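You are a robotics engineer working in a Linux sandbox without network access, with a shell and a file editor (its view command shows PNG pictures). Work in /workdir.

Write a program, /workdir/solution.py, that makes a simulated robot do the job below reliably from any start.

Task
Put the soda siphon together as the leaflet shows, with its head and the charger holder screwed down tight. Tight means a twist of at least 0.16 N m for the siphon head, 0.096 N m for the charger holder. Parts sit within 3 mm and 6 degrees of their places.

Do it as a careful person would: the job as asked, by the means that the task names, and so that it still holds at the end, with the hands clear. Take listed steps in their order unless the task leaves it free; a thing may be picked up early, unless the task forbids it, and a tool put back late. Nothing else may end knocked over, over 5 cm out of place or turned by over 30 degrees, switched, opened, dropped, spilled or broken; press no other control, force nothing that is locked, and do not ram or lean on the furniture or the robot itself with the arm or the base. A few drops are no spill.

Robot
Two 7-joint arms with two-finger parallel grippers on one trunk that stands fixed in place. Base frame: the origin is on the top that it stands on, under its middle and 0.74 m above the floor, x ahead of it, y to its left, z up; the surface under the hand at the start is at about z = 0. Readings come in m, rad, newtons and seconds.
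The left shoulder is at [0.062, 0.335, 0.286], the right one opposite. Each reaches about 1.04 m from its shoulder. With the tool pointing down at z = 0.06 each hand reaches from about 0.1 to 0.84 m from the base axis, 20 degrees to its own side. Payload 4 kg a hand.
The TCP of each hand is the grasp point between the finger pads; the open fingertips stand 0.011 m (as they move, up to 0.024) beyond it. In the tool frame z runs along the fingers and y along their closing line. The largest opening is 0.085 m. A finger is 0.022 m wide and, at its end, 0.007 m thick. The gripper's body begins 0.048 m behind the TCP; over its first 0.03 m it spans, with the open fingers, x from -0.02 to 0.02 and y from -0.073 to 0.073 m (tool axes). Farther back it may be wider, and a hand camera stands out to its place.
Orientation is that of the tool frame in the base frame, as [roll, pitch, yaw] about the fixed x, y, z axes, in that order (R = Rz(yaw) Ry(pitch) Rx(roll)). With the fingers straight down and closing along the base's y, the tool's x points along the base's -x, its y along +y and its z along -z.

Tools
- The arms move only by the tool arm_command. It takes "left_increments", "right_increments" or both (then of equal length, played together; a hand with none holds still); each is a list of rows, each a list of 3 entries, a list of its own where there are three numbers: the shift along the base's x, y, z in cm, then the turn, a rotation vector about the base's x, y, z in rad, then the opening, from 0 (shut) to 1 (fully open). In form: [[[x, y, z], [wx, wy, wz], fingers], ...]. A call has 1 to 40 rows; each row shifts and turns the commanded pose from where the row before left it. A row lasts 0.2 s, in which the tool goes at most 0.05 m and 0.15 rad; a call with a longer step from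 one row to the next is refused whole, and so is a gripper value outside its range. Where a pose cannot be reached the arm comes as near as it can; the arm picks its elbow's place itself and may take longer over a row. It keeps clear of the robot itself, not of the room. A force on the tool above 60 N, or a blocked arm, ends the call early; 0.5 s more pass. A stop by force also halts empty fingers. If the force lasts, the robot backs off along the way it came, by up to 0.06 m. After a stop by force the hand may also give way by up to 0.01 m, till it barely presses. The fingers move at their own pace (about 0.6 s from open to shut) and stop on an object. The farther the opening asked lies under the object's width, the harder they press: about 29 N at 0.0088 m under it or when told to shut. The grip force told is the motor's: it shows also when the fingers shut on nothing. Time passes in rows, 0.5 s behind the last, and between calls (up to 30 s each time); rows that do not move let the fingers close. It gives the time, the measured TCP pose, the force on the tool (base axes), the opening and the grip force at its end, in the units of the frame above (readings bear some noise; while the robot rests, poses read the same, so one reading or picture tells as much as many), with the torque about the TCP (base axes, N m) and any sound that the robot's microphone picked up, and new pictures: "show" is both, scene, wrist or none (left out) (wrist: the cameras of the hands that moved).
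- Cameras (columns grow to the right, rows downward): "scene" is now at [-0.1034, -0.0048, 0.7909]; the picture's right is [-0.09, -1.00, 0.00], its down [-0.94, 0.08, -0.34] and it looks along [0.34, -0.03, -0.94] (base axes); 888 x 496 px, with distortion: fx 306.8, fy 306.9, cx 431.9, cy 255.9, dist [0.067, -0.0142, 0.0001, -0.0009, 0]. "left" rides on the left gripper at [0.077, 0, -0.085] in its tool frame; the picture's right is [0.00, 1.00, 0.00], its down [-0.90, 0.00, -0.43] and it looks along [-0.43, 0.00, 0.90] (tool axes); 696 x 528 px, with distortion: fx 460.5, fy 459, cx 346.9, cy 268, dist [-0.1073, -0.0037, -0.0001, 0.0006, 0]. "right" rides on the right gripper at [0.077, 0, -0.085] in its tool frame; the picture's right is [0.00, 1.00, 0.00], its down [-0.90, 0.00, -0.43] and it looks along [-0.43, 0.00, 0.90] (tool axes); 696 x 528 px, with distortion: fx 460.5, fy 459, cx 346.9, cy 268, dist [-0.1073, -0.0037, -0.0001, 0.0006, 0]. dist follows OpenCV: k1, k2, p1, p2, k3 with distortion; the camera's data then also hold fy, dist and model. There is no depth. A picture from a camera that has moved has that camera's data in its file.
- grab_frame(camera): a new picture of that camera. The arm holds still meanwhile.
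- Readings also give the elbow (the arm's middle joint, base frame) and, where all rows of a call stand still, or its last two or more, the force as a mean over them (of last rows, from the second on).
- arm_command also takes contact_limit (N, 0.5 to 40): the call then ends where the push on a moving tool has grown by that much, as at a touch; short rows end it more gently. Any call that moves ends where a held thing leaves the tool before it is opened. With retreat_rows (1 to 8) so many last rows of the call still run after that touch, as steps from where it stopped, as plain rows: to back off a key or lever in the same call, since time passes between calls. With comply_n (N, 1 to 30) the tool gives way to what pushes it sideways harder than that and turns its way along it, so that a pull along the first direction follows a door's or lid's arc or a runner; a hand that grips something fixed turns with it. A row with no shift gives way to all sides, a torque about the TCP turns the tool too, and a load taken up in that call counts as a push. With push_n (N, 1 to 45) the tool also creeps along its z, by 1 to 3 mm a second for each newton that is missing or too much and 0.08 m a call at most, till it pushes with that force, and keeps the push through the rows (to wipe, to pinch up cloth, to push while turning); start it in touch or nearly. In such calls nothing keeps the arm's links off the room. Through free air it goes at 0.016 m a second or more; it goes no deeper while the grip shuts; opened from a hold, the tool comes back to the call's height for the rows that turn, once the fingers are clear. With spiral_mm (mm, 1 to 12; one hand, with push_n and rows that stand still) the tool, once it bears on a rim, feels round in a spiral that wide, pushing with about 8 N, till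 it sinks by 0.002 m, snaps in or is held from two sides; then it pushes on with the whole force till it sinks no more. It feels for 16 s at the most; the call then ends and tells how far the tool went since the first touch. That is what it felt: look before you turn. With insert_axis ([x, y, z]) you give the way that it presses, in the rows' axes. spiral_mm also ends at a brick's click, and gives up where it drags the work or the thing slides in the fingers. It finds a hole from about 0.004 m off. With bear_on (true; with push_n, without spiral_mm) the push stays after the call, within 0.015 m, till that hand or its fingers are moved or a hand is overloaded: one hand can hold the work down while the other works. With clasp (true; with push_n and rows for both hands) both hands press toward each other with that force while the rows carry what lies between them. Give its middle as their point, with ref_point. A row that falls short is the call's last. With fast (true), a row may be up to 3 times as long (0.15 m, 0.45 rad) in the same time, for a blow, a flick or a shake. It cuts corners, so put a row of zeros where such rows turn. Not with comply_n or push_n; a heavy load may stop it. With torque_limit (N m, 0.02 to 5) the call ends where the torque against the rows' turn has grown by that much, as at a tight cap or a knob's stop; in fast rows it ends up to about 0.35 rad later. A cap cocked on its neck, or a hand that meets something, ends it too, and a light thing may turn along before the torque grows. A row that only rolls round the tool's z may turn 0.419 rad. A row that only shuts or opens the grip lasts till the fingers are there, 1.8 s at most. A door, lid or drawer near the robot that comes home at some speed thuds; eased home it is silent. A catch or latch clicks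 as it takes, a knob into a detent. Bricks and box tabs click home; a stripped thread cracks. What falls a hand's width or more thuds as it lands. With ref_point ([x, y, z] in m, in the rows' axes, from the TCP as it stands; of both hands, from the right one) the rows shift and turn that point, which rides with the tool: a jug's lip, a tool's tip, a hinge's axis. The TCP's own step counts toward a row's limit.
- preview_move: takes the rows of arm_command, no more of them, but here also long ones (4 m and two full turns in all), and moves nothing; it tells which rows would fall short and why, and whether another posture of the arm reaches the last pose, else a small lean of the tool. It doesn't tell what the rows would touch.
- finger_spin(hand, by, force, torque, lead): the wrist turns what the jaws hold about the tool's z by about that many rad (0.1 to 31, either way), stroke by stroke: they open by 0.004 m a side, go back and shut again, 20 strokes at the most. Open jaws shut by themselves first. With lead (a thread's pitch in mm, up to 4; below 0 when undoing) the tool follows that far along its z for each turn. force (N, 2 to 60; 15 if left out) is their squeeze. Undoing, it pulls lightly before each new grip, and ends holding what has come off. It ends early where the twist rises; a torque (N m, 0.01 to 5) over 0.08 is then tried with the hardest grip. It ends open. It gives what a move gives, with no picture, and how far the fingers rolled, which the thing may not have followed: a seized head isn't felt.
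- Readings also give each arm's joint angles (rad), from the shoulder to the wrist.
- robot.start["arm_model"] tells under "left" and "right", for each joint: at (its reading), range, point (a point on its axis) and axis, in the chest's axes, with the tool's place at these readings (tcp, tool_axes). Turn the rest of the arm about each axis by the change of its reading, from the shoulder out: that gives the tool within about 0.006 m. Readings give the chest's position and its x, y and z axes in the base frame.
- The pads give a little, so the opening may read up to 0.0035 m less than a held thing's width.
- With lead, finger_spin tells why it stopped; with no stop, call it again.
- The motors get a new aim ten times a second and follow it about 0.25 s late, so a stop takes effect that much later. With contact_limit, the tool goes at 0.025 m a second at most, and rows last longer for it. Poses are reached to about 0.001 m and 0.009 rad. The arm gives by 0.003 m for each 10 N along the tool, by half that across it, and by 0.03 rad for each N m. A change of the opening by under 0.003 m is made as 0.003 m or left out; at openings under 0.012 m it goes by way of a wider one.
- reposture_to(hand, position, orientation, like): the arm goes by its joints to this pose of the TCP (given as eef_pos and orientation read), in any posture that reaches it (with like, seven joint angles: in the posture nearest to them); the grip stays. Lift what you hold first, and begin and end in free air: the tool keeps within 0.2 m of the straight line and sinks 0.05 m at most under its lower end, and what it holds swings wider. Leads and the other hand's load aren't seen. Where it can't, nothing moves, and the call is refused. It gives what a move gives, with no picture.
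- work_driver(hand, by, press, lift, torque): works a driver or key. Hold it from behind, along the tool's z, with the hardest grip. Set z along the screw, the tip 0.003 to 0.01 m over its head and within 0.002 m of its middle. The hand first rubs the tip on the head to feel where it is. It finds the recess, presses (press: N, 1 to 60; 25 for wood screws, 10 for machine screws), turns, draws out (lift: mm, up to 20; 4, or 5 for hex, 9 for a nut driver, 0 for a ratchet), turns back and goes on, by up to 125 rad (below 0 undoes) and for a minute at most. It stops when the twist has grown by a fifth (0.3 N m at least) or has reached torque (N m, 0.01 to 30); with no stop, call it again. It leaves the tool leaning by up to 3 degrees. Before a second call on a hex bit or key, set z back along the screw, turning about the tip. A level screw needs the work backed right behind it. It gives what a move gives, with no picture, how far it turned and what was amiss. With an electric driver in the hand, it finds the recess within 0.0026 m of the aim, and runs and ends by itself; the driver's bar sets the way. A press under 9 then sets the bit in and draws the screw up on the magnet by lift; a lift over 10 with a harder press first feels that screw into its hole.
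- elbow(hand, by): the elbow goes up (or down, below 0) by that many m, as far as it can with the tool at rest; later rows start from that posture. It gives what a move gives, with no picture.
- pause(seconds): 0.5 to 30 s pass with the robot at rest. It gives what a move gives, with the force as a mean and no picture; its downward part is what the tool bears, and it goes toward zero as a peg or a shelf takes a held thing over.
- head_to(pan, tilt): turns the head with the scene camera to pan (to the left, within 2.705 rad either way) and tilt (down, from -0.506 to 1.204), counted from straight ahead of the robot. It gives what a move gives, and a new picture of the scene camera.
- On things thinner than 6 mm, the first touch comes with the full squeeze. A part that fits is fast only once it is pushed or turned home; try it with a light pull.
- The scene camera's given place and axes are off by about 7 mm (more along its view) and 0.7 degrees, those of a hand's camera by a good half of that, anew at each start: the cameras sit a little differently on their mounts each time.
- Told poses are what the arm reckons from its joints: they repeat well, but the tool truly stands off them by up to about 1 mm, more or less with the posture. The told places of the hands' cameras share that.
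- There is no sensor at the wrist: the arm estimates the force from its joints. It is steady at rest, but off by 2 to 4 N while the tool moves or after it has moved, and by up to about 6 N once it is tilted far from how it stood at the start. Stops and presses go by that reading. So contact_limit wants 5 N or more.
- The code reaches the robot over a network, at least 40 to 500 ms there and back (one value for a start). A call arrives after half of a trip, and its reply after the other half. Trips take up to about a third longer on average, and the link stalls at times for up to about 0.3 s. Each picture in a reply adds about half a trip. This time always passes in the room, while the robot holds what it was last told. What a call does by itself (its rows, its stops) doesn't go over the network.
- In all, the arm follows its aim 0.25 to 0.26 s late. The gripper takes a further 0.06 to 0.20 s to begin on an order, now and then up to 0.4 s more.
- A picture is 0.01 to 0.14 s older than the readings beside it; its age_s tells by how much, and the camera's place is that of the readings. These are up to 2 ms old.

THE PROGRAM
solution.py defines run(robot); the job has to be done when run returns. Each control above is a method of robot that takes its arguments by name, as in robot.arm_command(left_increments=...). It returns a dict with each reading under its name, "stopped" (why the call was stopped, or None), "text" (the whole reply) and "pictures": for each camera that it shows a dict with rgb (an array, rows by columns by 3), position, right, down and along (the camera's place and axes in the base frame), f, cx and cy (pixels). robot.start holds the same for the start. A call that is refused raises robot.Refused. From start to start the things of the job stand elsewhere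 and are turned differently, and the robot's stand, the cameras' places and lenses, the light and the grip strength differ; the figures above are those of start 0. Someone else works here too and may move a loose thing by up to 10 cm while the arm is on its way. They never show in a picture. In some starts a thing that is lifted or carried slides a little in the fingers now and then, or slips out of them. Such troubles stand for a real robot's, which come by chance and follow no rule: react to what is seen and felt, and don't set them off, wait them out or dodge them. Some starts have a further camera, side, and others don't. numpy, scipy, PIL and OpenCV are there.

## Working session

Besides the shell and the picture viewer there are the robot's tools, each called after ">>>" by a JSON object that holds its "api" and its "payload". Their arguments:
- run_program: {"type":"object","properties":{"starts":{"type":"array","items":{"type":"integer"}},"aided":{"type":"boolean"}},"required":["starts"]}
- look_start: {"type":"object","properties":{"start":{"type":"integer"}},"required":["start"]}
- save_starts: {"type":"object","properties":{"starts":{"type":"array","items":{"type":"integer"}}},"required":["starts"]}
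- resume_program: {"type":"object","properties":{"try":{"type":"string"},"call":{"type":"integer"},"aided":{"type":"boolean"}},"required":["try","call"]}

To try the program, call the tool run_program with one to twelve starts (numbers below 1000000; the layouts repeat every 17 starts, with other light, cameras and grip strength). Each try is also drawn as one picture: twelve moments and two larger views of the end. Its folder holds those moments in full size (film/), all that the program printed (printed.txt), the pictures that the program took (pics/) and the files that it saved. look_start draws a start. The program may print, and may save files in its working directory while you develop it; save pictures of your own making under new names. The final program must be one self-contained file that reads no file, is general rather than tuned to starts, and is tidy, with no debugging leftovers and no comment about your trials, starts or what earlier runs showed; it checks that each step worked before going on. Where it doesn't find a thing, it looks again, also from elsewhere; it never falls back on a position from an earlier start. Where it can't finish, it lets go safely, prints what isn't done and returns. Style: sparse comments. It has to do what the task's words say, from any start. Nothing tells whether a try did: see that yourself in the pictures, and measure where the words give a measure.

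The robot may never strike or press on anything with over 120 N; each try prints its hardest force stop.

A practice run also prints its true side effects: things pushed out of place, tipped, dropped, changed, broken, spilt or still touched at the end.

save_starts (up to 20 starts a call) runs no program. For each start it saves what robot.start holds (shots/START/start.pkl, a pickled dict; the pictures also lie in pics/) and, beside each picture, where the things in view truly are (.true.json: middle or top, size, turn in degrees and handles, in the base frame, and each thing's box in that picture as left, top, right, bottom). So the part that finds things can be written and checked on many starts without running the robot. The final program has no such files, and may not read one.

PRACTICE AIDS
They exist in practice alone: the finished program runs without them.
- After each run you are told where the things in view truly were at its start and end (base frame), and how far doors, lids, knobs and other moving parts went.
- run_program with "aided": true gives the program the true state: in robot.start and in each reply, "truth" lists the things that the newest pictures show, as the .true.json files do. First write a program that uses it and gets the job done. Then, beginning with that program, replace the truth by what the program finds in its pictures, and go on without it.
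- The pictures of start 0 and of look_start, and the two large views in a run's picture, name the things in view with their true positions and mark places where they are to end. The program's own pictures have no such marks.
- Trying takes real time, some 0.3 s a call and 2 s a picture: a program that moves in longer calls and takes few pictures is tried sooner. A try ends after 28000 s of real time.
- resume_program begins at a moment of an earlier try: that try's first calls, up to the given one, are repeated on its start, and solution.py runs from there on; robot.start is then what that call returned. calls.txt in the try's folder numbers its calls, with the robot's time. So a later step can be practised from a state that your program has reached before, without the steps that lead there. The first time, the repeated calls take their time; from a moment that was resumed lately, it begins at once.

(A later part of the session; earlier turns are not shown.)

```bash
cd /workdir && cat src/10_base.py src/20_arm.py src/30_shapes.py
```

```text
"""Puts the soda siphon together as its leaflet shows."""
import copy
import heapq
from collections import Counter, namedtuple
from contextlib import suppress

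import cv2
import numpy as np
from scipy.optimize import linprog
from scipy.spatial.distance import cdist
from scipy.spatial.transform import Rotation

EAST, NORTH, UP = np.eye(3)
HANDS = ('left', 'right')
OTHER = {'left': 'right', 'right': 'left'}


def unit(v):
    v = np.asarray(v, float)
    return v / np.maximum(np.linalg.norm(v, axis=-1, keepdims=True), 1e-12)


def turn(vector):
    return Rotation.from_rotvec(vector).as_matrix()


def rotvec(matrix):
    return Rotation.from_matrix(matrix).as_rotvec()


def heading(angle):
    return np.array([np.cos(angle), np.sin(angle), 0.0])


def angle_between(a, b):
    return float(np.arccos(np.clip(unit(a) @ unit(b), -1, 1)))


def swing(a, b):
    """The shortest rotation that takes direction a to direction b."""
    normal = np.cross(unit(a), unit(b))
    if np.linalg.norm(normal) < 1e-9:
        normal = frame_about(a)[:, 0]
    return turn(unit(normal) * angle_between(a, b))


def frame_about(z, x=None):
    z = unit(z)
    if x is None:
        x = np.eye(3)[np.argmin(np.abs(z))]
    x = unit(x - z * (z @ x))
    return np.column_stack([x, np.cross(z, x), z])


class Pose:
    def __init__(self, p, R):
        self.p = np.array(p, float)
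        self.R = np.array(R, float)

    def __matmul__(self, other):
        return Pose(self.p + self.R @ other.p, self.R @ other.R)

    @property
    def axis(self):
        return self.R[:, 2]

    def inv(self):
        return Pose(-self.R.T @ self.p, self.R.T)

    def map(self, points):
        return np.asarray(points, float) @ self.R.T + self.p

    def unmap(self, points):
        return (np.asarray(points, float) - self.p) @ self.R

    def shifted(self, by):
        return Pose(self.p + by, self.R)

    def along(self, by):
        return Pose(self.p + by * self.axis, self.R)

    def rolled(self, by):
        return Pose(self.p, self.R @ turn(by * UP))

    def turned(self, R, about):
        return Pose(about + R @ (self.p - about), R @ self.R)

    def toward(self, other, share):
        return Pose(self.p + share * (other.p - self.p), turn(share * rotvec(other.R @ self.R.T)) @ self.R)

    def spun_like(self, other):
        """Turned about its own axis to agree with another pose."""
        return Pose(self.p, swing(other.axis, self.axis) @ other.R)


# ---------------------------------------------------------------- arm kinematics

def skew(a):
    return np.array([[0, -a[2], a[1]], [a[2], 0, -a[0]], [-a[1], a[0], 0]])


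def about_axis(axis, angles):
    k = skew(axis)
    return np.eye(3) + np.sin(angles)[:, None, None] * k + (1 - np.cos(angles))[:, None, None] * (k @ k)


class Arm:
    """Kinematics of one arm, for many postures at once."""
    SWIVELS = np.radians(np.arange(-80, 81, 20))

    def __init__(self, start, hand):
        model = start['arm_model'][hand]
        chest = Pose(start['chest position'], np.array(start['chest axes']).T)
        self.limit = np.array(model['range'])
        self.zero = np.array(model['at'])
        self.point = chest.map(model['point'])
        self.axis = unit(np.array(model['axis']) @ chest.R.T)
        self.tool = Pose(chest.map(model['tcp']), Rotation.from_euler('xyz', start[hand + '_orientation']).as_matrix())
        points, axes, p, R = self.forward(np.zeros((1, 7)))
        self.zero, self.point, self.axis, self.tool = np.zeros(7), points[0], axes[0], Pose(p[0], R[0])
        self.upper, self.lower, self.reach = np.diff(np.r_[self.point[[1, 3, 5], 2], self.tool.p[2]])

    def forward(self, q):
        n = len(q)
        R, t = np.tile(np.eye(3), (n, 1, 1)), np.zeros((n, 3))
        points, axes = np.empty((n, 7, 3)), np.empty((n, 7, 3))
        for j in range(7):
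            points[:, j] = R @ self.point[j] + t
            axes[:, j] = R @ self.axis[j]
            R = R @ about_axis(self.axis[j], q[:, j] - self.zero[j])
            t = points[:, j] - R @ self.point[j]
        return points, axes, R @ self.tool.p + t, R @ self.tool.R

    def pose(self, q):
        _, _, p, R = self.forward(np.array([q]))
        return Pose(p[0], R[0])

    def settle(self, q, goal, steps=3):
        """Least joint motion from postures q to the goal; also tells which of them got there."""
        for step in range(steps + 1):
            points, axes, p, R = self.forward(q)
            miss = np.hstack([goal.p - p, 0.3 * rotvec(goal.R @ R.transpose(0, 2, 1))])
            if step == steps:
                return q, np.linalg.norm(miss, axis=1) < 0.002
            J = np.concatenate([np.cross(axes, p[:, None] - points), 0.3 * axes], axis=2)
            gram = J.transpose(0, 2, 1) @ J + 2e-5 * np.eye(6)
            q = q + np.clip((J @ np.linalg.solve(gram, miss[..., None]))[..., 0], -0.4, 0.4)

    def slack(self, q):
        return np.minimum(q - self.limit[:, 0], self.limit[:, 1] - q).min(axis=-1)

    def postures(self, goal, slack=0.1):
        """Postures with the elbow up that reach the goal."""
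        shoulder = self.point[1]
        span = goal.p - self.reach * goal.axis - shoulder
        length = np.linalg.norm(span)
        foot = (length ** 2 + self.upper ** 2 - self.lower ** 2) / (2 * length)
        if abs(foot) > 0.995 * self.upper:
            return np.empty((0, 7))
        frame = frame_about(span, UP + [1e-3, 0, 0])
        out = np.cos(self.SWIVELS)[:, None] * frame[:, 0] + np.sin(self.SWIVELS)[:, None] * frame[:, 1]
        elbow = np.tile(foot * frame[:, 2] + np.sqrt(self.upper ** 2 - foot ** 2) * out, (4, 1))
        n = len(elbow)
        bends = (np.repeat([1, 1, -1, -1], n // 4), np.ones(n), np.repeat([1, -1, 1, -1], n // 4))
        q, R = np.zeros((n, 7)), np.tile(np.eye(3), (n, 1, 1))
        for j, link, bend in zip((0, 2, 4), (elbow, span - elbow, np.tile(goal.axis, (n, 1))), bends):
            local = np.einsum('nij,ni->nj', R, unit(link))
            lean = np.cross(self.axis[j + 1], UP)
            side = np.cross(self.axis[j], lean)
            q[:, j] = np.arctan2(bend * (local @ side), bend * (local @ lean))
            q[:, j + 1] = bend * np.arccos(np.clip(local[:, 2], -1, 1))
            R = R @ about_axis(self.axis[j], q[:, j]) @ about_axis(self.axis[j + 1], q[:, j + 1])
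        q[:, 6] = rotvec(R.transpose(0, 2, 1) @ goal.R @ self.tool.R.T) @ self.axis[6]
        q, reached = self.settle(q, goal)
        q = (q + np.pi) % (2 * np.pi) - np.pi
        return q[reached & (self.slack(q) > slack)]


# ---------------------------------------------------------------- shapes

ORIGIN = Pose(np.zeros(3), np.eye(3))


def box_distance(over):
    return np.linalg.norm(np.maximum(over, 0), axis=-1) + np.minimum(over.max(axis=-1), 0)


class Lathe:
    """A body of revolution. The profile runs up its outside in rows of radius, height (mm) and colour."""

    def __init__(self, profile, rims=True):
        self.rims = rims
        self.corner = np.array([row[:2] for row in profile], float) / 1000
        self.colour = [row[2] for row in profile]
        self.step = np.roll(self.corner, -1, axis=0) - self.corner
        self.normal = unit(self.step[:, ::-1] * [1, -1])
        self.solid = (self.corner[:, 0] > 0) | (self.step[:, 0] != 0)
        self.outer = np.flatnonzero(self.step[:, 1] > 0)
        self.middle = np.array([0, 0, (self.corner[:, 1].min() + self.corner[:, 1].max()) / 2])
        self.bound = np.linalg.norm(self.corner - self.middle[1:], axis=1).max()

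    def distance(self, points):
        r, z = np.hypot(points[:, 0], points[:, 1])[:, None], points[:, 2:]
        low, step = self.corner[self.outer], self.step[self.outer]
        radius = np.maximum(low[:, 0], low[:, 0] + step[:, 0])
        over = np.stack([r - radius, np.abs(z - low[:, 1] - step[:, 1] / 2) - step[:, 1] / 2], axis=-1)
        return box_distance(over).min(axis=1)

    def hides(self, eye, points):
        ray = eye - points
        corner, step = self.corner[self.solid], self.step[self.solid]
        rise = np.where(np.abs(step[:, 1]) < 2e-5, 2e-5, step[:, 1])
        slope = step[:, 0] / rise
        r0 = corner[:, 0] + slope * (points[:, 2:] - corner[:, 1])
        r1 = slope * ray[:, 2:]
        a = (ray[:, :2] ** 2).sum(axis=1)[:, None] - r1 ** 2
        b = (points[:, :2] * ray[:, :2]).sum(axis=1)[:, None] - r0 * r1
        root = b ** 2 - a * ((points[:, :2] ** 2).sum(axis=1)[:, None] - r0 ** 2)
        t = (-b + np.sqrt(np.abs(root)) * np.array([-1, 1])[:, None, None]) / np.where(a == 0, 1e-15, a)
        share = (points[:, 2:] + t * ray[:, 2:] - corner[:, 1]) / rise
        beyond = 0.0012 / np.linalg.norm(ray, axis=1)[:, None]
        return ((root > 0) & (t > beyond) & (t < 1) & (share >= 0) & (share <= 1)).any(axis=(0, 2))

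    def outline(self, eye, spacing):
        points, tangents = [np.empty((0, 3))], [np.empty((0, 3))]
        far, bearing = np.hypot(eye[0], eye[1]) + 1e-9, np.arctan2(eye[1], eye[0])
        for i, (r, z) in enumerate(self.corner):
            before, after = self.normal[i - 1], self.normal[i]
            if r > 0 and self.rims:
                angle = np.linspace(0, 2 * np.pi, max(8, int(2 * np.pi * r / spacing)), endpoint=False)
                view = np.stack([far * np.cos(angle - bearing) - r, np.full(len(angle), eye[2] - z)], axis=1)
                seen = np.stack([view @ before > 0, view @ after > 0])
                sharp = before @ after < 0.75 or self.colour[i] != self.colour[i - 1]
                angle = angle[seen.any(axis=0) if sharp else seen[0] != seen[1]]
                points.append(np.stack([r * np.cos(angle), r * np.sin(angle), np.full(len(angle), z)], axis=1))
                tangents.append(np.stack([-np.sin(angle), np.cos(angle), 0 * angle], axis=1))
            cosine = (r - after[1] * (eye[2] - z) / after[0]) / far if after[0] > 0.05 else 2
            if abs(cosine) < 1:
                n = max(1, round(np.linalg.norm(self.step[i]) / spacing))
                for angle in bearing + np.arccos(cosine) * np.array([-1, 1]):
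                    plane = np.array([heading(angle), UP])
                    points.append((self.corner[i] + np.outer((np.arange(n) + 0.5) / n, self.step[i])) @ plane)
                    tangents.append(np.tile(unit(self.step[i] @ plane), (n, 1)))
        return np.vstack(points), np.vstack(tangents)

    def surface(self, spacing):
        points, normals, colours = [], [], []
        for i in np.flatnonzero(self.solid):
            n = max(1, round(np.linalg.norm(self.step[i]) / spacing))
            for r, z in self.corner[i] + np.outer((np.arange(n) + 0.5) / n, self.step[i]):
                for angle in np.linspace(0, 2 * np.pi, max(4, int(2 * np.pi * r / spacing)), endpoint=False):
                    points.append(r * heading(angle) + z * UP)
                    normals.append(self.normal[i, 0] * heading(angle) + self.normal[i, 1] * UP)
                    colours.append(self.colour[i])
        return np.array(points), np.array(normals), np.array(colours)


class Squashed:
    """A lathe pressed narrower along its y."""

    def __init__(self, lathe, share):
        self.lathe, self.scale, self.middle, self.bound = lathe, np.array([1, share, 1]), lathe.middle, lathe.bound

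    def hides(self, eye, points):
        return self.lathe.hides(eye / self.scale, points / self.scale)

    def outline(self, eye, spacing):
        points, tangents = self.lathe.outline(eye / self.scale, spacing)
        return points * self.scale, unit(tangents * self.scale)


class Block:
    def __init__(self, low, high):
        low, high = np.array(low, float), np.array(high, float)
        self.middle, self.half = (low + high) / 2, np.abs(high - low) / 2
        self.bound = np.linalg.norm(self.half)

    def distance(self, points):
        return box_distance(np.abs(points - self.middle) - self.half)

    def hides(self, eye, points):
        ray = eye - points + 1e-12
        t = (self.middle - points + self.half * np.array([-1, 1])[:, None, None]) / ray
        enter, leave = t.min(axis=0).max(axis=1), t.max(axis=0).min(axis=1)
        return (enter < leave) & (leave < 1) & (leave * np.linalg.norm(ray, axis=1) > 0.0012)


class Balls:
    def __init__(self, balls):
        self.centres, self.radii = balls[:, :3], balls[:, 3]
        self.middle = self.centres.mean(axis=0)
        self.bound = (np.linalg.norm(self.centres - self.middle, axis=1) + self.radii).max()

    def distance(self, points):
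        return (cdist(points, self.centres) - self.radii).min(axis=1)


class Shape:
    """Lathes and blocks, each with its pose."""

    def __init__(self, *pieces):
        self.pieces = [piece if isinstance(piece, tuple) else (piece, ORIGIN) for piece in pieces]

    def at(self, pose):
        return Shape(*[(piece, pose @ place) for piece, place in self.pieces])

    def __add__(self, other):
        return Shape(*self.pieces, *other.pieces)

    def distance(self, points, limit=0.15):
        flat = points.reshape(-1, 3)
        best = np.full(len(flat), limit)
        for piece, place in self.pieces:
            near = ((flat - place.map(piece.middle)) ** 2).sum(axis=1) < (piece.bound + limit) ** 2
            if near.any():
                best[near] = np.minimum(best[near], piece.distance(place.unmap(flat[near])))
        return best.reshape(points.shape[:-1])

    def hides(self, eye, points):
        hidden = np.zeros(len(points), bool)
        ray = unit(points - eye)
        for piece, place in self.pieces:
            to = place.map(piece.middle) - eye
            near = ~hidden & (to @ to - (ray @ to) ** 2 < piece.bound ** 2)
            if near.any():
                hidden[near] = piece.hides(place.unmap(eye), place.unmap(points[near]))
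        return hidden

    def outline(self, eye, spacing):
        """Points on the edges and silhouettes that can be seen from the eye, and their directions."""
        found = [(piece.outline(place.unmap(eye), spacing), place) for piece, place in self.pieces]
        points = np.vstack([place.map(p) for (p, _), place in found])
        tangents = np.vstack([t @ place.R.T for (_, t), place in found])
        seen = ~self.hides(eye, points) & (np.abs((unit(points - eye) * tangents).sum(axis=1)) < 0.95)
        return points[seen], tangents[seen]

    def surface(self, spacing):
        found = [(piece.surface(spacing), place) for piece, place in self.pieces]
        return (np.vstack([place.map(s[0]) for s, place in found]), np.vstack([s[1] @ place.R.T for s, place in found]),
                np.concatenate([s[2] for s, _ in found]))


def rod(a, b, radius, colour='dark'):
    """A cylinder between two points; all in mm."""
    a, b = np.array(a, float), np.array(b, float)
    length = np.linalg.norm(b - a)
    profile = [(0, 0, colour), (radius, 0, colour), (radius, length, colour), (0, length, colour)]
    return Lathe(profile, rims=False), Pose(a / 1000, frame_about(b - a))


def bent_rod(radius, colour, *corners):
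    return [rod((a[0], 0, a[1]), (b[0], 0, b[1]), radius, colour) for a, b in zip(corners, corners[1:])]


def painted(colour, *corners):
    return [(r, z, colour) for r, z in corners]


class Kind:
    """A kind of part: its telling colour, its shape, and the band (from, to, in mm) by which it is held."""

    def __init__(self, name, colour, band, profile, extras=()):
        self.name, self.colour, self.band = name, colour, np.array(band) / 1000
        self.body = Lathe(profile)
        self.shape = Shape(self.body, *extras)
        self.radius, self.height = self.body.corner.max(axis=0)
        self.skin = self.shape.surface(0.004)
        self.hull = self.shape.surface(0.009)[0]
        rims = [r * heading(a) + z * UP for r, z in self.body.corner for a in np.arange(24) * np.pi / 12]
        self.hull = np.vstack([self.hull[self.shape.distance(self.hull) > -0.002], rims])
        self.ring = self.height < self.radius
        tips = np.radians(np.arange(80, 100, 0.5))
        tip = min(tips, key=lambda a: ((self.body.corner - self.body.middle[1:]) @ [np.sin(a), -np.cos(a)]).max())
        self.lying = [turn([tip, 0, 0]) @ turn(roll * UP) for roll in ((-0.36, np.pi + 0.36) if extras else (0,))]
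        self.rests = [turn(a * UP) for a in (np.radians(np.arange(0, 360, 20)) if extras else (0,))]
        self.rests += [turn(a * UP) @ R for a in np.radians(np.arange(0, 360, 12)) for R in self.lying if not self.ring or a < np.pi]
        if self.radius < self.height < 0.063:
            self.rests.append(turn([np.pi, 0, 0]))

    def width_at(self, height):
        outside = self.body.corner[self.body.outer]
        return 2 * outside[outside[:, 1] < height][-1, 0]


BOTTLE = Kind('bottle', 'red', (142, 162),
              painted('dark', (0, 0), (38, 0), (38, 4.7)) + painted('red', (30, 12), (29.9, 122), (27, 130))
              + painted('steel', (19.35, 130), (19.35, 162), (15, 162), (15, 10), (0, 10)))
COLLAR = Kind('collar', 'brass', (0, 11), painted('brass', (20.2, 0), (27, 0), (27, 11), (20.2, 11)))
SLEEVE = Kind('sleeve', 'white', (42, 50),
              painted('white', (5.85, 0), (12.3, 0), (14.4, 3.9), (14.4, 42), (18.6, 42), (18.6, 50), (5.85, 50)))
TUBE = Kind('tube', 'blue', (154, 164), painted('blue', (0, 0), (4, 0), (5.1, 3), (5.1, 154), (9, 154), (9, 162), (7.9, 164), (0, 164)))
SEAL = Kind('seal', 'orange', (0, 10), painted('orange', (9.85, 0), (18.1, 0), (18.1, 10), (9.85, 10)))
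HEAD = Kind('head', 'brass', (54, 78),
            painted('steel', (20.7, 0), (26.1, 0), (26.1, 45.5), (20.9, 50.4))
            + painted('brass', (13.4, 50.4), (13.4, 78), (9.5, 78), (9.5, 52), (0, 52)) + painted('steel', (0, 42), (20.7, 42)),
            bent_rod(4.6, 'steel', (24, 41.3), (42.5, 41.3), (49.5, 37.6), (59.3, 16))
            + bent_rod(3.9, 'dark', (-23, 43.3), (-37, 43.3), (-42.2, 39.4), (-54.2, 8.6)))
CHARGER = Kind('charger', 'brass', (40, 58),
               painted('brass', (0, 0), (4.35, 0), (4.35, 8.4), (8.85, 19.7), (8.85, 56.5), (8, 60.1), (4.6, 64), (0, 65)))
HOLDER = Kind('holder', 'dark', (33, 57), painted('dark', (14.4, 0), (17.6, 0), (17.6, 57.1), (12.8, 62), (0, 62), (0, 58), (14.4, 58)))
KINDS = (BOTTLE, COLLAR, SLEEVE, TUBE, SEAL, HEAD, CHARGER, HOLDER)
# The room that the spout and the lever need as the head turns on the bottle.
SWEEP = Shape(Lathe(painted('dark', (0, 150), (59, 150), (65, 158), (65, 205), (0, 205))))

SPAN = 0.085
MOUNT = Pose([0.07685, 0, -0.08455], np.array([[0, 1, 0], [-0.9025, 0, -0.4307], [-0.4307, 0, 0.9025]]).T)


def fingertip(opening):
    """How far the fingertips stand beyond the TCP."""
    return np.sqrt(0.0571 ** 2 - (opening / 2 - 0.0059) ** 2) - 0.0329


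def hand_balls(opening):
    """The hand as balls (x, y, z, radius) in the tool frame."""
    y, tip = opening / 2, fingertip(opening)
    finger = [(x, y + out, tip - back, 0) for x in (-0.011, 0, 0.011) for out in (0, 0.007) for back in (0, 0.01, 0.022)]
    finger += [(0, y + 0.008, tip - 0.025, 0.008), (0, y + 0.012, tip - 0.044, 0.012), (0, 0.036 + y / 2, -0.048, 0.016),
               (0, 0.054, -0.072, 0.02), (0, 0.022, -0.066, 0.021), (0.066, 0.028, -0.163, 0.025)]
    body = [(0, 0, -0.068, 0.021), (0, 0, -0.105, 0.04), (0, 0, -0.14, 0.042), (0, 0, -0.18, 0.043),
            (0.083, 0, -0.098, 0.023), (0.055, 0, -0.112, 0.014), (0.066, 0, -0.163, 0.025), (-0.043, 0, -0.1, 0.024)]
    finger = np.array(finger)
    return np.vstack([finger, finger * [1, -1, 1, 1], body])


HAND_BULK = hand_balls(SPAN)[hand_balls(SPAN)[:, 3] > 0.015]
TABLE = Block((-2, -2, -0.2), (2, 2, 0))
POST = Shape(rod((0, 0, 0), (0, 0, 55), 53), rod((0, 0, 100), (-175, 0, 790), 20),
             Block((-0.09, -0.034, 0.085), (0.08, 0.03, 0.104)), Block((-0.04, -0.035, 0), (0.04, 0.035, 0.09)),
             Block((-0.19, -0.05, 0.75), (-0.08, 0.05, 0.85)))
BOARD = Block((-0.16, -0.4, -0.05), (0.16, 0.4, 0.009))
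BOARD_TOP = 0.009
# The two wooden stands, and the walls, window sill and leaflet, in the frame of the work board.
STANDS = Shape(rod((-20, 260, 0), (-20, 260, 69), 11), rod((-20, -260, 0), (-20, -260, 40), 14.5))
SURROUNDS = Shape(Block((0.36, -2, 0), (1, 2, 2)), Block((-2, 0.595, 0), (2, 1, 2)),
                  Block((0.3, -2, 0.25), (1, 2, 2)), Block((0.165, -0.63, 0), (0.4, -0.04, 0.275)))
```

```bash
cd /workdir && cat src/40_motion.py src/50_fit.py
```

```text
# ---------------------------------------------------------------- motion

Plan = namedtuple('Plan', 'cost hand way grasp posture', defaults=(None, None))


class Setback(Exception):
    """A step did not work; it can be tried again after a new look."""


class Blocked(Setback):
    """An arm has no way to its goal."""


class Lost(Setback):
    """A search of the whole table has not found a part."""


def link_balls(points):
    """Balls along the links of many postures: upper arm first, then forearm and wrist."""
    runs = [(1, 3, 8, 0.055), (3, 5, 6, 0.05), (5, 6, 3, 0.048)]
    centres = [points[:, a] + (points[:, b] - points[:, a]) * i / n for a, b, n, _ in runs for i in range(n)]
    radii = np.concatenate([np.full(n, r) for _, _, n, r in runs])
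    radii[[0, 8, 14]] = 0.07, 0.068, 0.058
    return np.stack(centres, axis=1), radii


class Body:
    """Moves the two arms clear of the things in the room."""
    PARK = np.array([0, 0.1, 0, 1.1, 0, 1.9])

    def __init__(self, robot):
        self.robot = robot
        self.reading = dict(robot.start)
        self.arm = {hand: Arm(robot.start, hand) for hand in HANDS}
        self.aim = {hand: self.pose(hand) for hand in HANDS}
        self.asked = {hand: SPAN for hand in HANDS}
        self.load = {hand: np.empty((0, 3)) for hand in HANDS}
        bases = [rod(np.r_[arm.point[0, :2], 0] * 1000, np.r_[arm.point[0, :2], 0.25] * 1000, 50) for arm in self.arm.values()]
        self.frame = POST + Shape(*bases)
        self.random = np.random.default_rng(0)

    def pose(self, hand):
        return Pose(self.reading[hand + '_eef_pos'], Rotation.from_euler('xyz', self.reading[hand + '_orientation']).as_matrix())

    def joints(self, hand):
        return np.array(self.reading[hand + '_joint angles'])

    def opening(self, hand):
        return self.reading[hand + '_opening']

    def force(self, hand):
        return np.array(self.reading[hand + '_contact_force'])

    def call(self, name, **arguments):
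        reply = getattr(self.robot, name)(**arguments)
        self.reading.update(reply)
        return reply

    def balls(self, hand, opening=None):
        load = self.load[hand]
        return np.vstack([hand_balls(self.opening(hand) if opening is None else opening), np.c_[load, np.zeros(len(load))]])

    def parked(self, hand):
        return np.r_[self.PARK, self.joints(hand)[6]]

    def standing(self, hand, q):
        """The balls that an arm fills in a posture."""
        centres, radii = link_balls(self.arm[hand].forward(q[None])[0])
        balls = hand_balls(self.opening(hand))
        return np.vstack([np.c_[centres[0], radii], np.c_[self.arm[hand].pose(q).map(balls[:, :3]), balls[:, 3]]])

    def taken(self, hand, q, poses):
        """The room that an arm takes up on its way from a posture through some poses."""
        postures = [q]
        for pose in poses:
            postures.append(self.arm[hand].settle(postures[-1][None], pose, steps=6)[0][0])
        return Shape(Balls(np.vstack([self.standing(hand, q) for q in postures])))

    def screen(self, hand):
        """An arm as a shape that blocks the view."""
        points = 1000 * np.vstack([self.arm[hand].forward(self.joints(hand)[None])[0][0, [1, 3, 5]], self.pose(hand).along(-0.05).p])
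        return Shape(*[rod(a, b, radius) for a, b, radius in zip(points, points[1:], (50, 46, 40))])

    def gaps(self, hand, postures, room, balls=None, other=None):
        """For each posture the arm's least clearance. The hand is kept from the room only if its balls are given."""
        points, _, p, R = self.arm[hand].forward(postures)
        centres, radii = link_balls(points)
        upper, upper_radii = centres[:, :7], radii[:7]
        exposed = slice(3, len(radii) if balls is None else None)
        balls = HAND_BULK if balls is None else balls
        centres = np.concatenate([centres, balls[:, :3] @ R.transpose(0, 2, 1) + p[:, None]], axis=1)
        radii = np.r_[radii, balls[:, 3]]
        gap = (room.distance(centres[:, exposed]) - radii[exposed]).min(axis=1)
        ends, end_radii = centres[:, 14:, None], radii[14:, None]
        gap = np.minimum(gap, (np.linalg.norm(ends - upper[:, None], axis=-1) - end_radii - upper_radii).min(axis=(1, 2)))
        other = self.standing(OTHER[hand], self.joints(OTHER[hand]) if other is None else other)
        other = other[other[:, 3] > 0]
        apart = np.linalg.norm(centres[:, :, None] - other[:, :3], axis=-1) - radii[:, None] - other[:, 3]
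        return np.minimum(gap, apart.min(axis=(1, 2)))

    def strain(self, hand, postures):
        """How awkward each posture is, counting the way there."""
        arm = self.arm[hand]
        points = arm.forward(postures)[0]
        way = np.abs(postures - self.joints(hand))
        tight = np.maximum(0.45 - arm.slack(postures), 0)
        crossing = np.maximum(-0.05 - points[:, 5, 1] * np.sign(arm.point[0, 1]), 0)
        return (0.1 * way.sum(axis=1) + 0.25 * way[:, :3].max(axis=1) + 4 * (0.7 - points[:, 3, 2]) + 8 * tight ** 2
                + 0.5 * (postures[:, 5] < 0) + 5 * crossing)

    def follow(self, hand, poses, room, start=None, other=None, margin=0.012):
        """The easiest posture at the first pose from which the arm can go through them all, and its strain."""
        arm = self.arm[hand]
        first = arm.postures(poses[0]) if start is None else start[None]
        q, cost = first, np.zeros(len(first))
        for pose in poses:
            if not len(q):
                return None, np.inf
            q, reached = arm.settle(q, pose)
            gap = self.gaps(hand, q, room, other=other)
            keep = reached & (arm.slack(q) > 0.07) & (gap > margin)
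            cost = np.maximum(cost, self.strain(hand, q) + 20 * np.maximum(0.05 - gap, 0))
            first, q, cost = first[keep], q[keep], cost[keep]
        return (first[cost.argmin()], cost.min()) if len(q) else (None, np.inf)

    def choose(self, plans, room, alone=True):
        """The best plan that its arm can follow, with its first posture; alone means with the other arm parked."""
        waiting, best = [(plan.cost, i, False) for i, plan in enumerate(plans)], None
        heapq.heapify(waiting)
        while waiting and (best is None or waiting[0][0] < best.cost - 0.1):
            _, i, reachable = heapq.heappop(waiting)
            cost, hand, way, _, _ = plans[i]
            if reachable:
                q, strain = self.follow(hand, way, room, other=self.parked(OTHER[hand]) if alone else None)
                if cost + strain < (best.cost if best else np.inf):
                    best = plans[i]._replace(cost=cost + strain, posture=q)
            elif len(postures := self.arm[hand].postures(way[-1])):
                heapq.heappush(waiting, (cost + self.strain(hand, postures).min(), i, True))
        return best

    def line(self, hand, goal, opening=None, step=0.035, arc=0.12, **options):
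        """Moves the tool straight to the goal. Returns why it stopped early, if it did."""
        if opening is not None:
            self.asked[hand] = float(np.clip(opening, 0, SPAN))
        shift, spin = goal.p - self.aim[hand].p, rotvec(goal.R @ self.aim[hand].R.T)
        n = int(np.clip(np.ceil(max(np.linalg.norm(shift) / step, np.linalg.norm(spin) / arc)), 1, 40))
        rows = [[list(100 * shift / n), list(spin / n), self.asked[hand] / SPAN]] * n
        stopped = self.call('arm_command', **{hand + '_increments': rows}, **options)['stopped']
        short = np.linalg.norm(self.pose(hand).p - goal.p) > 0.008 and np.linalg.norm(self.force(hand)) < 10
        self.aim[hand] = self.pose(hand) if stopped or short else goal
        return stopped or ('fell short' if short else None)

    def grip(self, hand, opening):
        self.line(hand, self.aim[hand], opening)
        return self.opening(hand)

    def passable(self, hand, a, b, room, balls, margin):
        n = int(np.abs(b - a).max() / 0.05) + 2
        way = a + np.linspace(0, 1, n)[:, None] * (b - a)
        gap = self.gaps(hand, way, room, balls)
        p = self.arm[hand].forward(way)[2]
        away = np.minimum(np.linalg.norm(p - p[0], axis=1) * 0.2 + gap[0], np.linalg.norm(p - p[-1], axis=1) * 0.2 + gap[-1])
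        return bool((gap > np.minimum(margin, away - 0.003)).all())

    def route(self, hand, goal, room):
        """Postures to pass on the way to the goal, by the shortest clear way through a few raised ones."""
        arm, start, balls = self.arm[hand], self.joints(hand), self.balls(hand)
        if self.passable(hand, start, goal, room, balls, 0.03):
            return [goal]
        nodes = [start, goal]
        for q in (start, goal, (start + goal) / 2):
            pose = arm.pose(q)
            for shift in (0.08 * UP, 0.2 * UP, -0.07 * pose.axis, [0.1, 0, 0.1], [0.15, -0.5 * pose.p[1], 0.4 - pose.p[2]]):
                raised, reached = arm.settle(q[None], pose.shifted(shift), steps=6)
                if reached[0] and arm.slack(raised[0]) > 0.05:
                    nodes.append(raised[0])
            nodes += [np.r_[self.PARK, q[6]], np.r_[self.PARK[:4], q[4:]], np.r_[q[0], 0.1, q[2], 1.1, q[4:]]]
        for margin, extra in ((0.03, 0), (0.02, 30), (0.012, 60), (0.008, 120)):
            around = np.array(nodes)[self.random.integers(len(nodes), size=extra)]
            nodes = np.vstack([nodes, around + self.random.normal(size=(extra, 7)) * [0.35, 0.25, 0.35, 0.25, 0.5, 0.4, 0.5]])
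            nodes = np.vstack([nodes[:2], nodes[2:][(self.gaps(hand, nodes[2:], room, balls) > 0.02) & (arm.slack(nodes[2:]) > 0.05)]])
            length = np.abs(nodes[:, None] - nodes).max(axis=2) + 0.3
            ways, done = [(0.0, [0])], set()
            while ways:
                ways.sort(key=lambda way: way[0] + length[way[1][-1], 1] * (way[1][-1] != 1))
                cost, way = ways.pop(0)
                if way[-1] in done or (len(way) > 1 and not self.passable(hand, nodes[way[-2]], nodes[way[-1]], room, balls, margin)):
                    continue
                if way[-1] == 1:
                    return list(nodes[way[1:]])
                done.add(way[-1])
                ways += [(cost + length[way[-1], i], way + [i]) for i in range(len(nodes)) if i not in done]
        raise Blocked(f'no clear way for the {hand} arm')

    def swing_to(self, hand, q, depth=0):
        """Goes by the joints, in stages that keep the tool near a straight line."""
        arm, start = self.arm[hand], self.joints(hand)
        share = np.linspace(0, 1, 9)[:, None]
        p = arm.forward(start + share * (q - start))[2]
        bent = np.linalg.norm(p - p[0] - share * (p[-1] - p[0]), axis=1).max() > 0.15
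        if not bent and p[:, 2].min() > min(p[0, 2], p[-1, 2]) - 0.035:
            goal = arm.pose(q)
            try:
                reply = self.call('reposture_to', hand=hand, position=list(goal.p), like=list(q),
                                  orientation=list(Rotation.from_matrix(goal.R).as_euler('xyz')))
                self.aim[hand] = self.pose(hand) if reply['stopped'] else goal
                if reply['stopped']:
                    raise Setback(reply['stopped'])
                return
            except self.robot.Refused:
                pass
        if depth == 3:
            raise Blocked(f'the {hand} arm finds no way')
        self.swing_to(hand, (start + q) / 2, depth + 1)
        self.swing_to(hand, q, depth + 1)

    def travel(self, hand, q, room):
        if np.abs(q - self.joints(hand)).max() > 0.01:
            for via in self.route(hand, q, room):
                self.swing_to(hand, via)


# ---------------------------------------------------------------- fitting shapes to pictures

def sample(image, uv):
    flat = np.ascontiguousarray(uv.reshape(-1, uv.shape[-2], 2), np.float32)
    values = cv2.remap(image, flat, None, cv2.INTER_LINEAR, borderMode=cv2.BORDER_REPLICATE)
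    return values.reshape(uv.shape[:-1] + image.shape[2:])


def told_eye(picture):
    axes = np.column_stack([picture['right'], picture['down'], picture['along']])
    return Pose(picture['position'], Rotation.from_matrix(axes).as_matrix())


class Shot:
    """A picture, where it was taken from, and what of the robot blocks the view."""

    def __init__(self, picture, eye, screen=Shape(), tool=None):
        self.eye, self.screen, self.tool, self.gains = eye, screen, tool, np.ones(3, np.float32)
        self.focal = np.array([picture['f'], picture.get('fy', picture['f'])])
        self.centre = np.array([picture['cx'], picture['cy']])
        self.dist = np.array(picture.get('dist', np.zeros(5)), float)
        self.rgb = cv2.GaussianBlur(picture['rgb'].astype(np.float32), (0, 0), 0.7)
        self.size = np.array(self.rgb.shape[1::-1])
        self.tones = self.rgb @ np.array([[0.3, 0.5, 0.2], [1.2, -1.2, 0], [-0.5, -0.5, 1]], np.float32).T
        self.cache = {}

    def within(self, frame):
        """The same picture with its geometry in another frame."""
        other = copy.copy(self)
        other.eye, other.screen = frame.inv() @ self.eye, self.screen.at(frame.inv())
        return other

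    def project(self, points):
        local = self.eye.unmap(points)
        xy = local[..., :2] / np.maximum(local[..., 2:], 0.005)
        r2 = (xy ** 2).sum(axis=-1, keepdims=True)
        k1, k2, p1, p2, k3 = self.dist
        skewed = 2 * xy * (xy @ np.array([p2, p1]))[..., None] + r2 * [p2, p1]
        bent = np.minimum(r2, 2.0 if k1 < 0 else 4.0)
        return (xy * (1 + bent * (k1 + bent * (k2 + bent * k3))) + skewed * (r2 < 4)) * self.focal + self.centre

    def rays(self, uv):
        matrix = np.array([[self.focal[0], 0, self.centre[0]], [0, self.focal[1], self.centre[1]], [0, 0, 1]])
        xy = cv2.undistortPoints(np.asarray(uv, float).reshape(-1, 1, 2), matrix, self.dist)[:, 0]
        return unit(np.c_[xy, np.ones(len(xy))] @ self.eye.R.T)

    def on_level(self, uv, z):
        rays = self.rays(uv)
        return self.eye.p + rays * ((z - self.eye.p[2]) / np.minimum(rays[:, 2:], -0.05))

    def pixel_size(self, point):
        return np.linalg.norm(point - self.eye.p) / self.focal[0]

    def shows(self, points, others=Shape(), border=4):
        uv = self.project(points)
        seen = ((uv > border) & (uv < self.size - 1 - border)).all(axis=1) & (self.eye.unmap(points)[:, 2] > 0.02)
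        seen[seen] = ~(self.screen + others).hides(self.eye.p, points[seen])
        return seen

    def outline(self, shape, middle, others=Shape(), pixels=4):
        """Visible outline points of a shape, their pixels and normals, and the share of the outline in view."""
        points, tangents = shape.outline(self.eye.p, pixels * self.pixel_size(middle))
        apart = np.unique(np.round(self.project(points) / (0.6 * pixels)) @ [1, 1e5], return_index=True)[1]
        seen = self.shows(points[apart], others)
        points, tangents = points[apart][seen], tangents[apart][seen]
        uv = self.project(points)
        normals = unit(self.project(points + 1e-4 * tangents) - uv)[:, ::-1] * [1, -1]
        return points, uv, normals, seen.mean() if len(seen) else 0.0

    def edges(self, uv, normals, reach):
        """For each point the offset of the likeliest edge along its normal, and that edge's strength from 0 to 1."""
        steps = np.arange(-np.ceil(2 * reach) - 2, np.ceil(2 * reach) + 2.1, 0.5)
        line = uv[:, None] + steps[:, None] * normals[:, None]
        side = (normals[:, ::-1] * [1, -1])[:, None]
        tones = sum(sample(self.tones, line + k * side) for k in (-1.2, 0, 1.2)) / 3
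        slope = np.linalg.norm(tones[:, 2:] - tones[:, :-2], axis=-1)
        before, at, after = slope[:, :-2], slope[:, 1:-1], slope[:, 2:]
        strength = at ** 2 / (at ** 2 + (3 + 0.04 * tones[:, 2:-2, 0]) ** 2) * ((at > before) & (at >= after))
        offset = steps[2:-2] + 0.25 * (before - after) / np.minimum(before - 2 * at + after, -1e-6) * (strength > 0)
        best = (strength * np.exp(-0.5 * (offset / reach) ** 2)).argmax(axis=1)
        return offset[np.arange(len(uv)), best], strength[np.arange(len(uv)), best]


class Fit:
    """A pose, how well the pictures bear it out (0 to 1), and the share of the outline that was in view."""

    def __init__(self, pose, support=0.0, seen=0.0, slip=()):
        self.pose, self.support, self.seen, self.slip, self.colour = pose, support, seen, slip, 0.0

    @property
    def merit(self):
        return self.support + 0.2 * self.colour + 0.2 * min(self.seen, 0.8) - 0.1


def nudged(pose, pivot, twist):
    return pose.turned(turn(twist[3:6]), pivot).shifted(twist[:3])


def fit(shapes, pose, middle, shots, prior=None, others=Shape(), reaches=(5, 3, 2, 1.2, 1.2), play=0.0003):
    """Moves a shape (or one shape per shot) till its outline lies on edges. Each camera may be off by `play`."""
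    shapes = shapes if isinstance(shapes, list) else [shapes] * len(shots)
    slip, support, seen = np.zeros((len(shots), 2)), 0.0, 0.0
    for reach in reaches:
        pivot = pose.map(middle)
        rows, misses, weights, seen = [], [], [], 0.0
        for i, (shot, shape) in enumerate(zip(shots, shapes)):
            points, uv, normals, share = shot.outline(shape.at(pose), pivot, others)
            if len(points) < 6:
                continue
            seen = max(seen, share)
            offset, strength = shot.edges(uv + slip[i], normals, reach)
            pull = np.stack([((shot.project(points + 1e-5 * axis) - uv) * normals).sum(axis=1) / 1e-5 for axis in np.eye(3)], axis=1)
            row = np.zeros((len(points), 6 + slip.size))
            row[:, :3], row[:, 3:6], row[:, 6 + 2 * i:8 + 2 * i] = pull, np.cross(points - pivot, pull), normals
            rows.append(row)
            misses.append(offset)
            weights.append(np.c_[strength, np.full(len(points), min(1, 60 / len(points)))])
        if not rows:
            return Fit(pose)
        A, miss, (strength, thinning) = np.vstack(rows), np.concatenate(misses), np.vstack(weights).T
        firm = np.repeat(np.array([shot.pixel_size(pivot) for shot in shots]) / (play if len(shots) > 1 else 1e-6), 2)
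        B, b = np.diag(np.r_[np.full(3, 100.0), np.full(3, 4.0), firm]), np.r_[np.zeros(6), -firm * slip.ravel()]
        if prior is not None:
            now = prior(pose)
            change = np.stack([(prior(nudged(pose, pivot, 1e-5 * axis)) - now) / 1e-5 for axis in np.eye(6)], axis=1)
            B, b = np.vstack([B, np.c_[change, np.zeros((len(now), slip.size))]]), np.r_[b, -now]
        step = np.zeros(A.shape[1])
        for scale in (1.0, 0.6, 0.4, 0.4):
            weight = 4 * strength * thinning / (1 + ((miss - A @ step) / (scale * reach)) ** 2) ** 2
            step = np.linalg.solve(A.T @ (weight[:, None] * A) + B.T @ B, A.T @ (weight * miss) + B.T @ b)
        pose, slip = nudged(pose, pivot, step), slip + step[6:].reshape(-1, 2)
        support = float(np.mean(strength * np.exp(-0.5 * (miss - A @ step) ** 2)))
    return Fit(pose, support, seen, slip)


class Wire:
    """Straight edges that hide nothing."""
    middle, bound = np.zeros(3), 0.0

    def __init__(self, ends):
        self.ends = np.array(ends, float)

    def outline(self, eye, spacing):
        counts = np.maximum(2, (np.linalg.norm(self.ends[:, 1] - self.ends[:, 0], axis=1) / spacing).astype(int))
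        points = [np.linspace(a, b, n) for (a, b), n in zip(self.ends, counts)]
        return np.vstack(points), np.repeat(unit(self.ends[:, 1] - self.ends[:, 0]), counts, axis=0)


# Edges of a finger pad in mm: along the tool's x, outward from the pad's face, and from the fingertip.
PAD_EDGES = np.array([
    [(-6, 0, 0), (6, 0, 0)],
    [(-11, 0, -5), (-11, 0, -24)],
    [(10, 1.8, -1.95), (10, 6.3, -1.95)],
    [(11, 6.6, -4), (11, 6.6, -35)],
    [(11, 1.5, -4), (11, 1.5, -35)],
    [(7, 13.5, -10), (7, 13.5, -28)],
    [(11, 2, -37.5), (11, 6.8, -37.5)],
]) / 1000


def pad_wire(opening):
    edges = PAD_EDGES if opening > 0.02 else PAD_EDGES[[2, 3, 5, 6]]
    edges = edges + [0, opening / 2, fingertip(opening)]
    return Shape(Wire(np.vstack([edges, edges * [1, -1, 1]])))


def finger_screen(opening):
    """What the fingers hide from the hand's camera, in the tool frame."""
    y, tip = opening / 2, fingertip(opening)
    boxes = [((-0.0118, y - 0.0006, tip - 0.04), (0.0118, y + 0.008, tip + 0.001)),
             ((-0.008, y, tip - 0.04), (0.008, y + 0.0155, tip - 0.005)),
             ((-0.015, y + 0.001, -0.07), (0.015, y + 0.022, tip - 0.036)),
             ((-0.012, y + 0.01, -0.08), (0.012, y + 0.04, tip - 0.043)),
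             ((-0.012, y + 0.02, -0.08), (0.012, y + 0.07, tip - 0.055))]
    return Shape(*[Block(np.array(low) * flip, np.array(high) * flip) for low, high in boxes for flip in ([1, 1, 1], [1, -1, 1])])


def calibrate(pictures, openings):
    """The camera's true place on the hand, from the finger pads that it sees."""
    shots, wires = [Shot(picture, MOUNT) for picture in pictures], [pad_wire(opening) for opening in openings]
    grid = np.stack(np.meshgrid(np.arange(-40, 41, 1.5), np.arange(-40, 41, 1.5)), axis=-1).reshape(-1, 2)
    fits = []
    for depth in np.arange(-0.016, 0.0161, 0.0016):
        pose = Pose(depth * unit(-MOUNT.p), np.eye(3))
        outlines = [shot.outline(wire.at(pose), pose.p, pixels=6) for shot, wire in zip(shots, wires)]
        score = sum(edge_match(shot, uv + grid[:, None], normals) for shot, (_, uv, normals, _) in zip(shots, outlines))
        shift = grid[score.argmax()] / shots[0].focal * MOUNT.unmap(pose.p)[2]
        fits.append(fit(wires, pose.shifted(MOUNT.R[:, :2] @ shift), np.zeros(3), shots, lambda p: rotvec(p.R) / 0.004,
                        reaches=(3, 2, 2, 1.2, 1.2, 1.2), play=0.00003))
    best = max(fits, key=lambda found: found.support)
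    return best.pose.inv() @ MOUNT, best.support


def edge_match(shot, outlines, normals, blur=0.8):
    """How well each of many like outlines (in pixels) lies on edges of its own direction."""
    if blur not in shot.cache:
        dx, dy = (cv2.Sobel(shot.tones, cv2.CV_32F, *order) / 8 for order in ((1, 0), (0, 1)))
        xx, xy, yy = (dx * dx).sum(axis=2), (dx * dy).sum(axis=2), (dy * dy).sum(axis=2)
        grain = np.dstack([xx - yy, 2 * xy]) / (xx + yy + (3 + 0.04 * shot.tones[..., 0]) ** 2)[..., None]
        shot.cache[blur] = cv2.GaussianBlur(grain, (0, 0), blur)
    grain = sample(shot.cache[blur], outlines)
    match = grain[..., 0] * (normals[:, 0] ** 2 - normals[:, 1] ** 2) + grain[..., 1] * 2 * normals[:, 0] * normals[:, 1]
    return np.maximum(match, 0).mean(axis=1)


def slide_search(shots, shape, pose, middle, slides, others, pixels=6, blur=1.8):
    """The shift, of those given, that lays a shape's outline best on edges: its score and the shifted pose."""
    score = np.zeros(len(slides))
    for shot in shots:
        points, uv, normals, share = shot.outline(shape.at(pose), pose.map(middle), others, pixels)
        if share >= 0.25 and len(uv) >= 8:
            drift = np.stack([shot.project(points + step) - shot.project(points - step) for step in 0.005 * np.eye(3)]) / 0.01
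            score += share ** 0.3 * edge_match(shot, uv + np.tensordot(slides, drift, 1), normals, blur)
    return score.max(), pose.shifted(slides[score.argmax()] * score.any())


def register(shot, shape, middle, others):
    """Shifts a picture a little, so that its edges lie on the shape's outline."""
    _, uv, normals, _ = shot.outline(shape, middle, others, 6)
    if len(uv) > 20:
        shifts = lattice(EAST, NORTH, min(0.006 / shot.pixel_size(middle), 40), 1.0)[:, :2]
        shot.centre = shot.centre + shifts[edge_match(shot, uv + shifts[:, None], normals, 1.2).argmax()]


def near(pose, point, shift, tilt):
    """A prior for the fit: a point of the shape and its axes stay about where they are."""
    return lambda p: np.r_[(p.map(point) - pose.map(point)) / shift, rotvec(p.R @ pose.R.T) / tilt]


def lattice(a, b, span, step):
    steps = np.linspace(-span, span, 2 * int(span / step) + 1)
    return (steps[:, None, None] * a + steps[:, None] * b).reshape(-1, 3)
```

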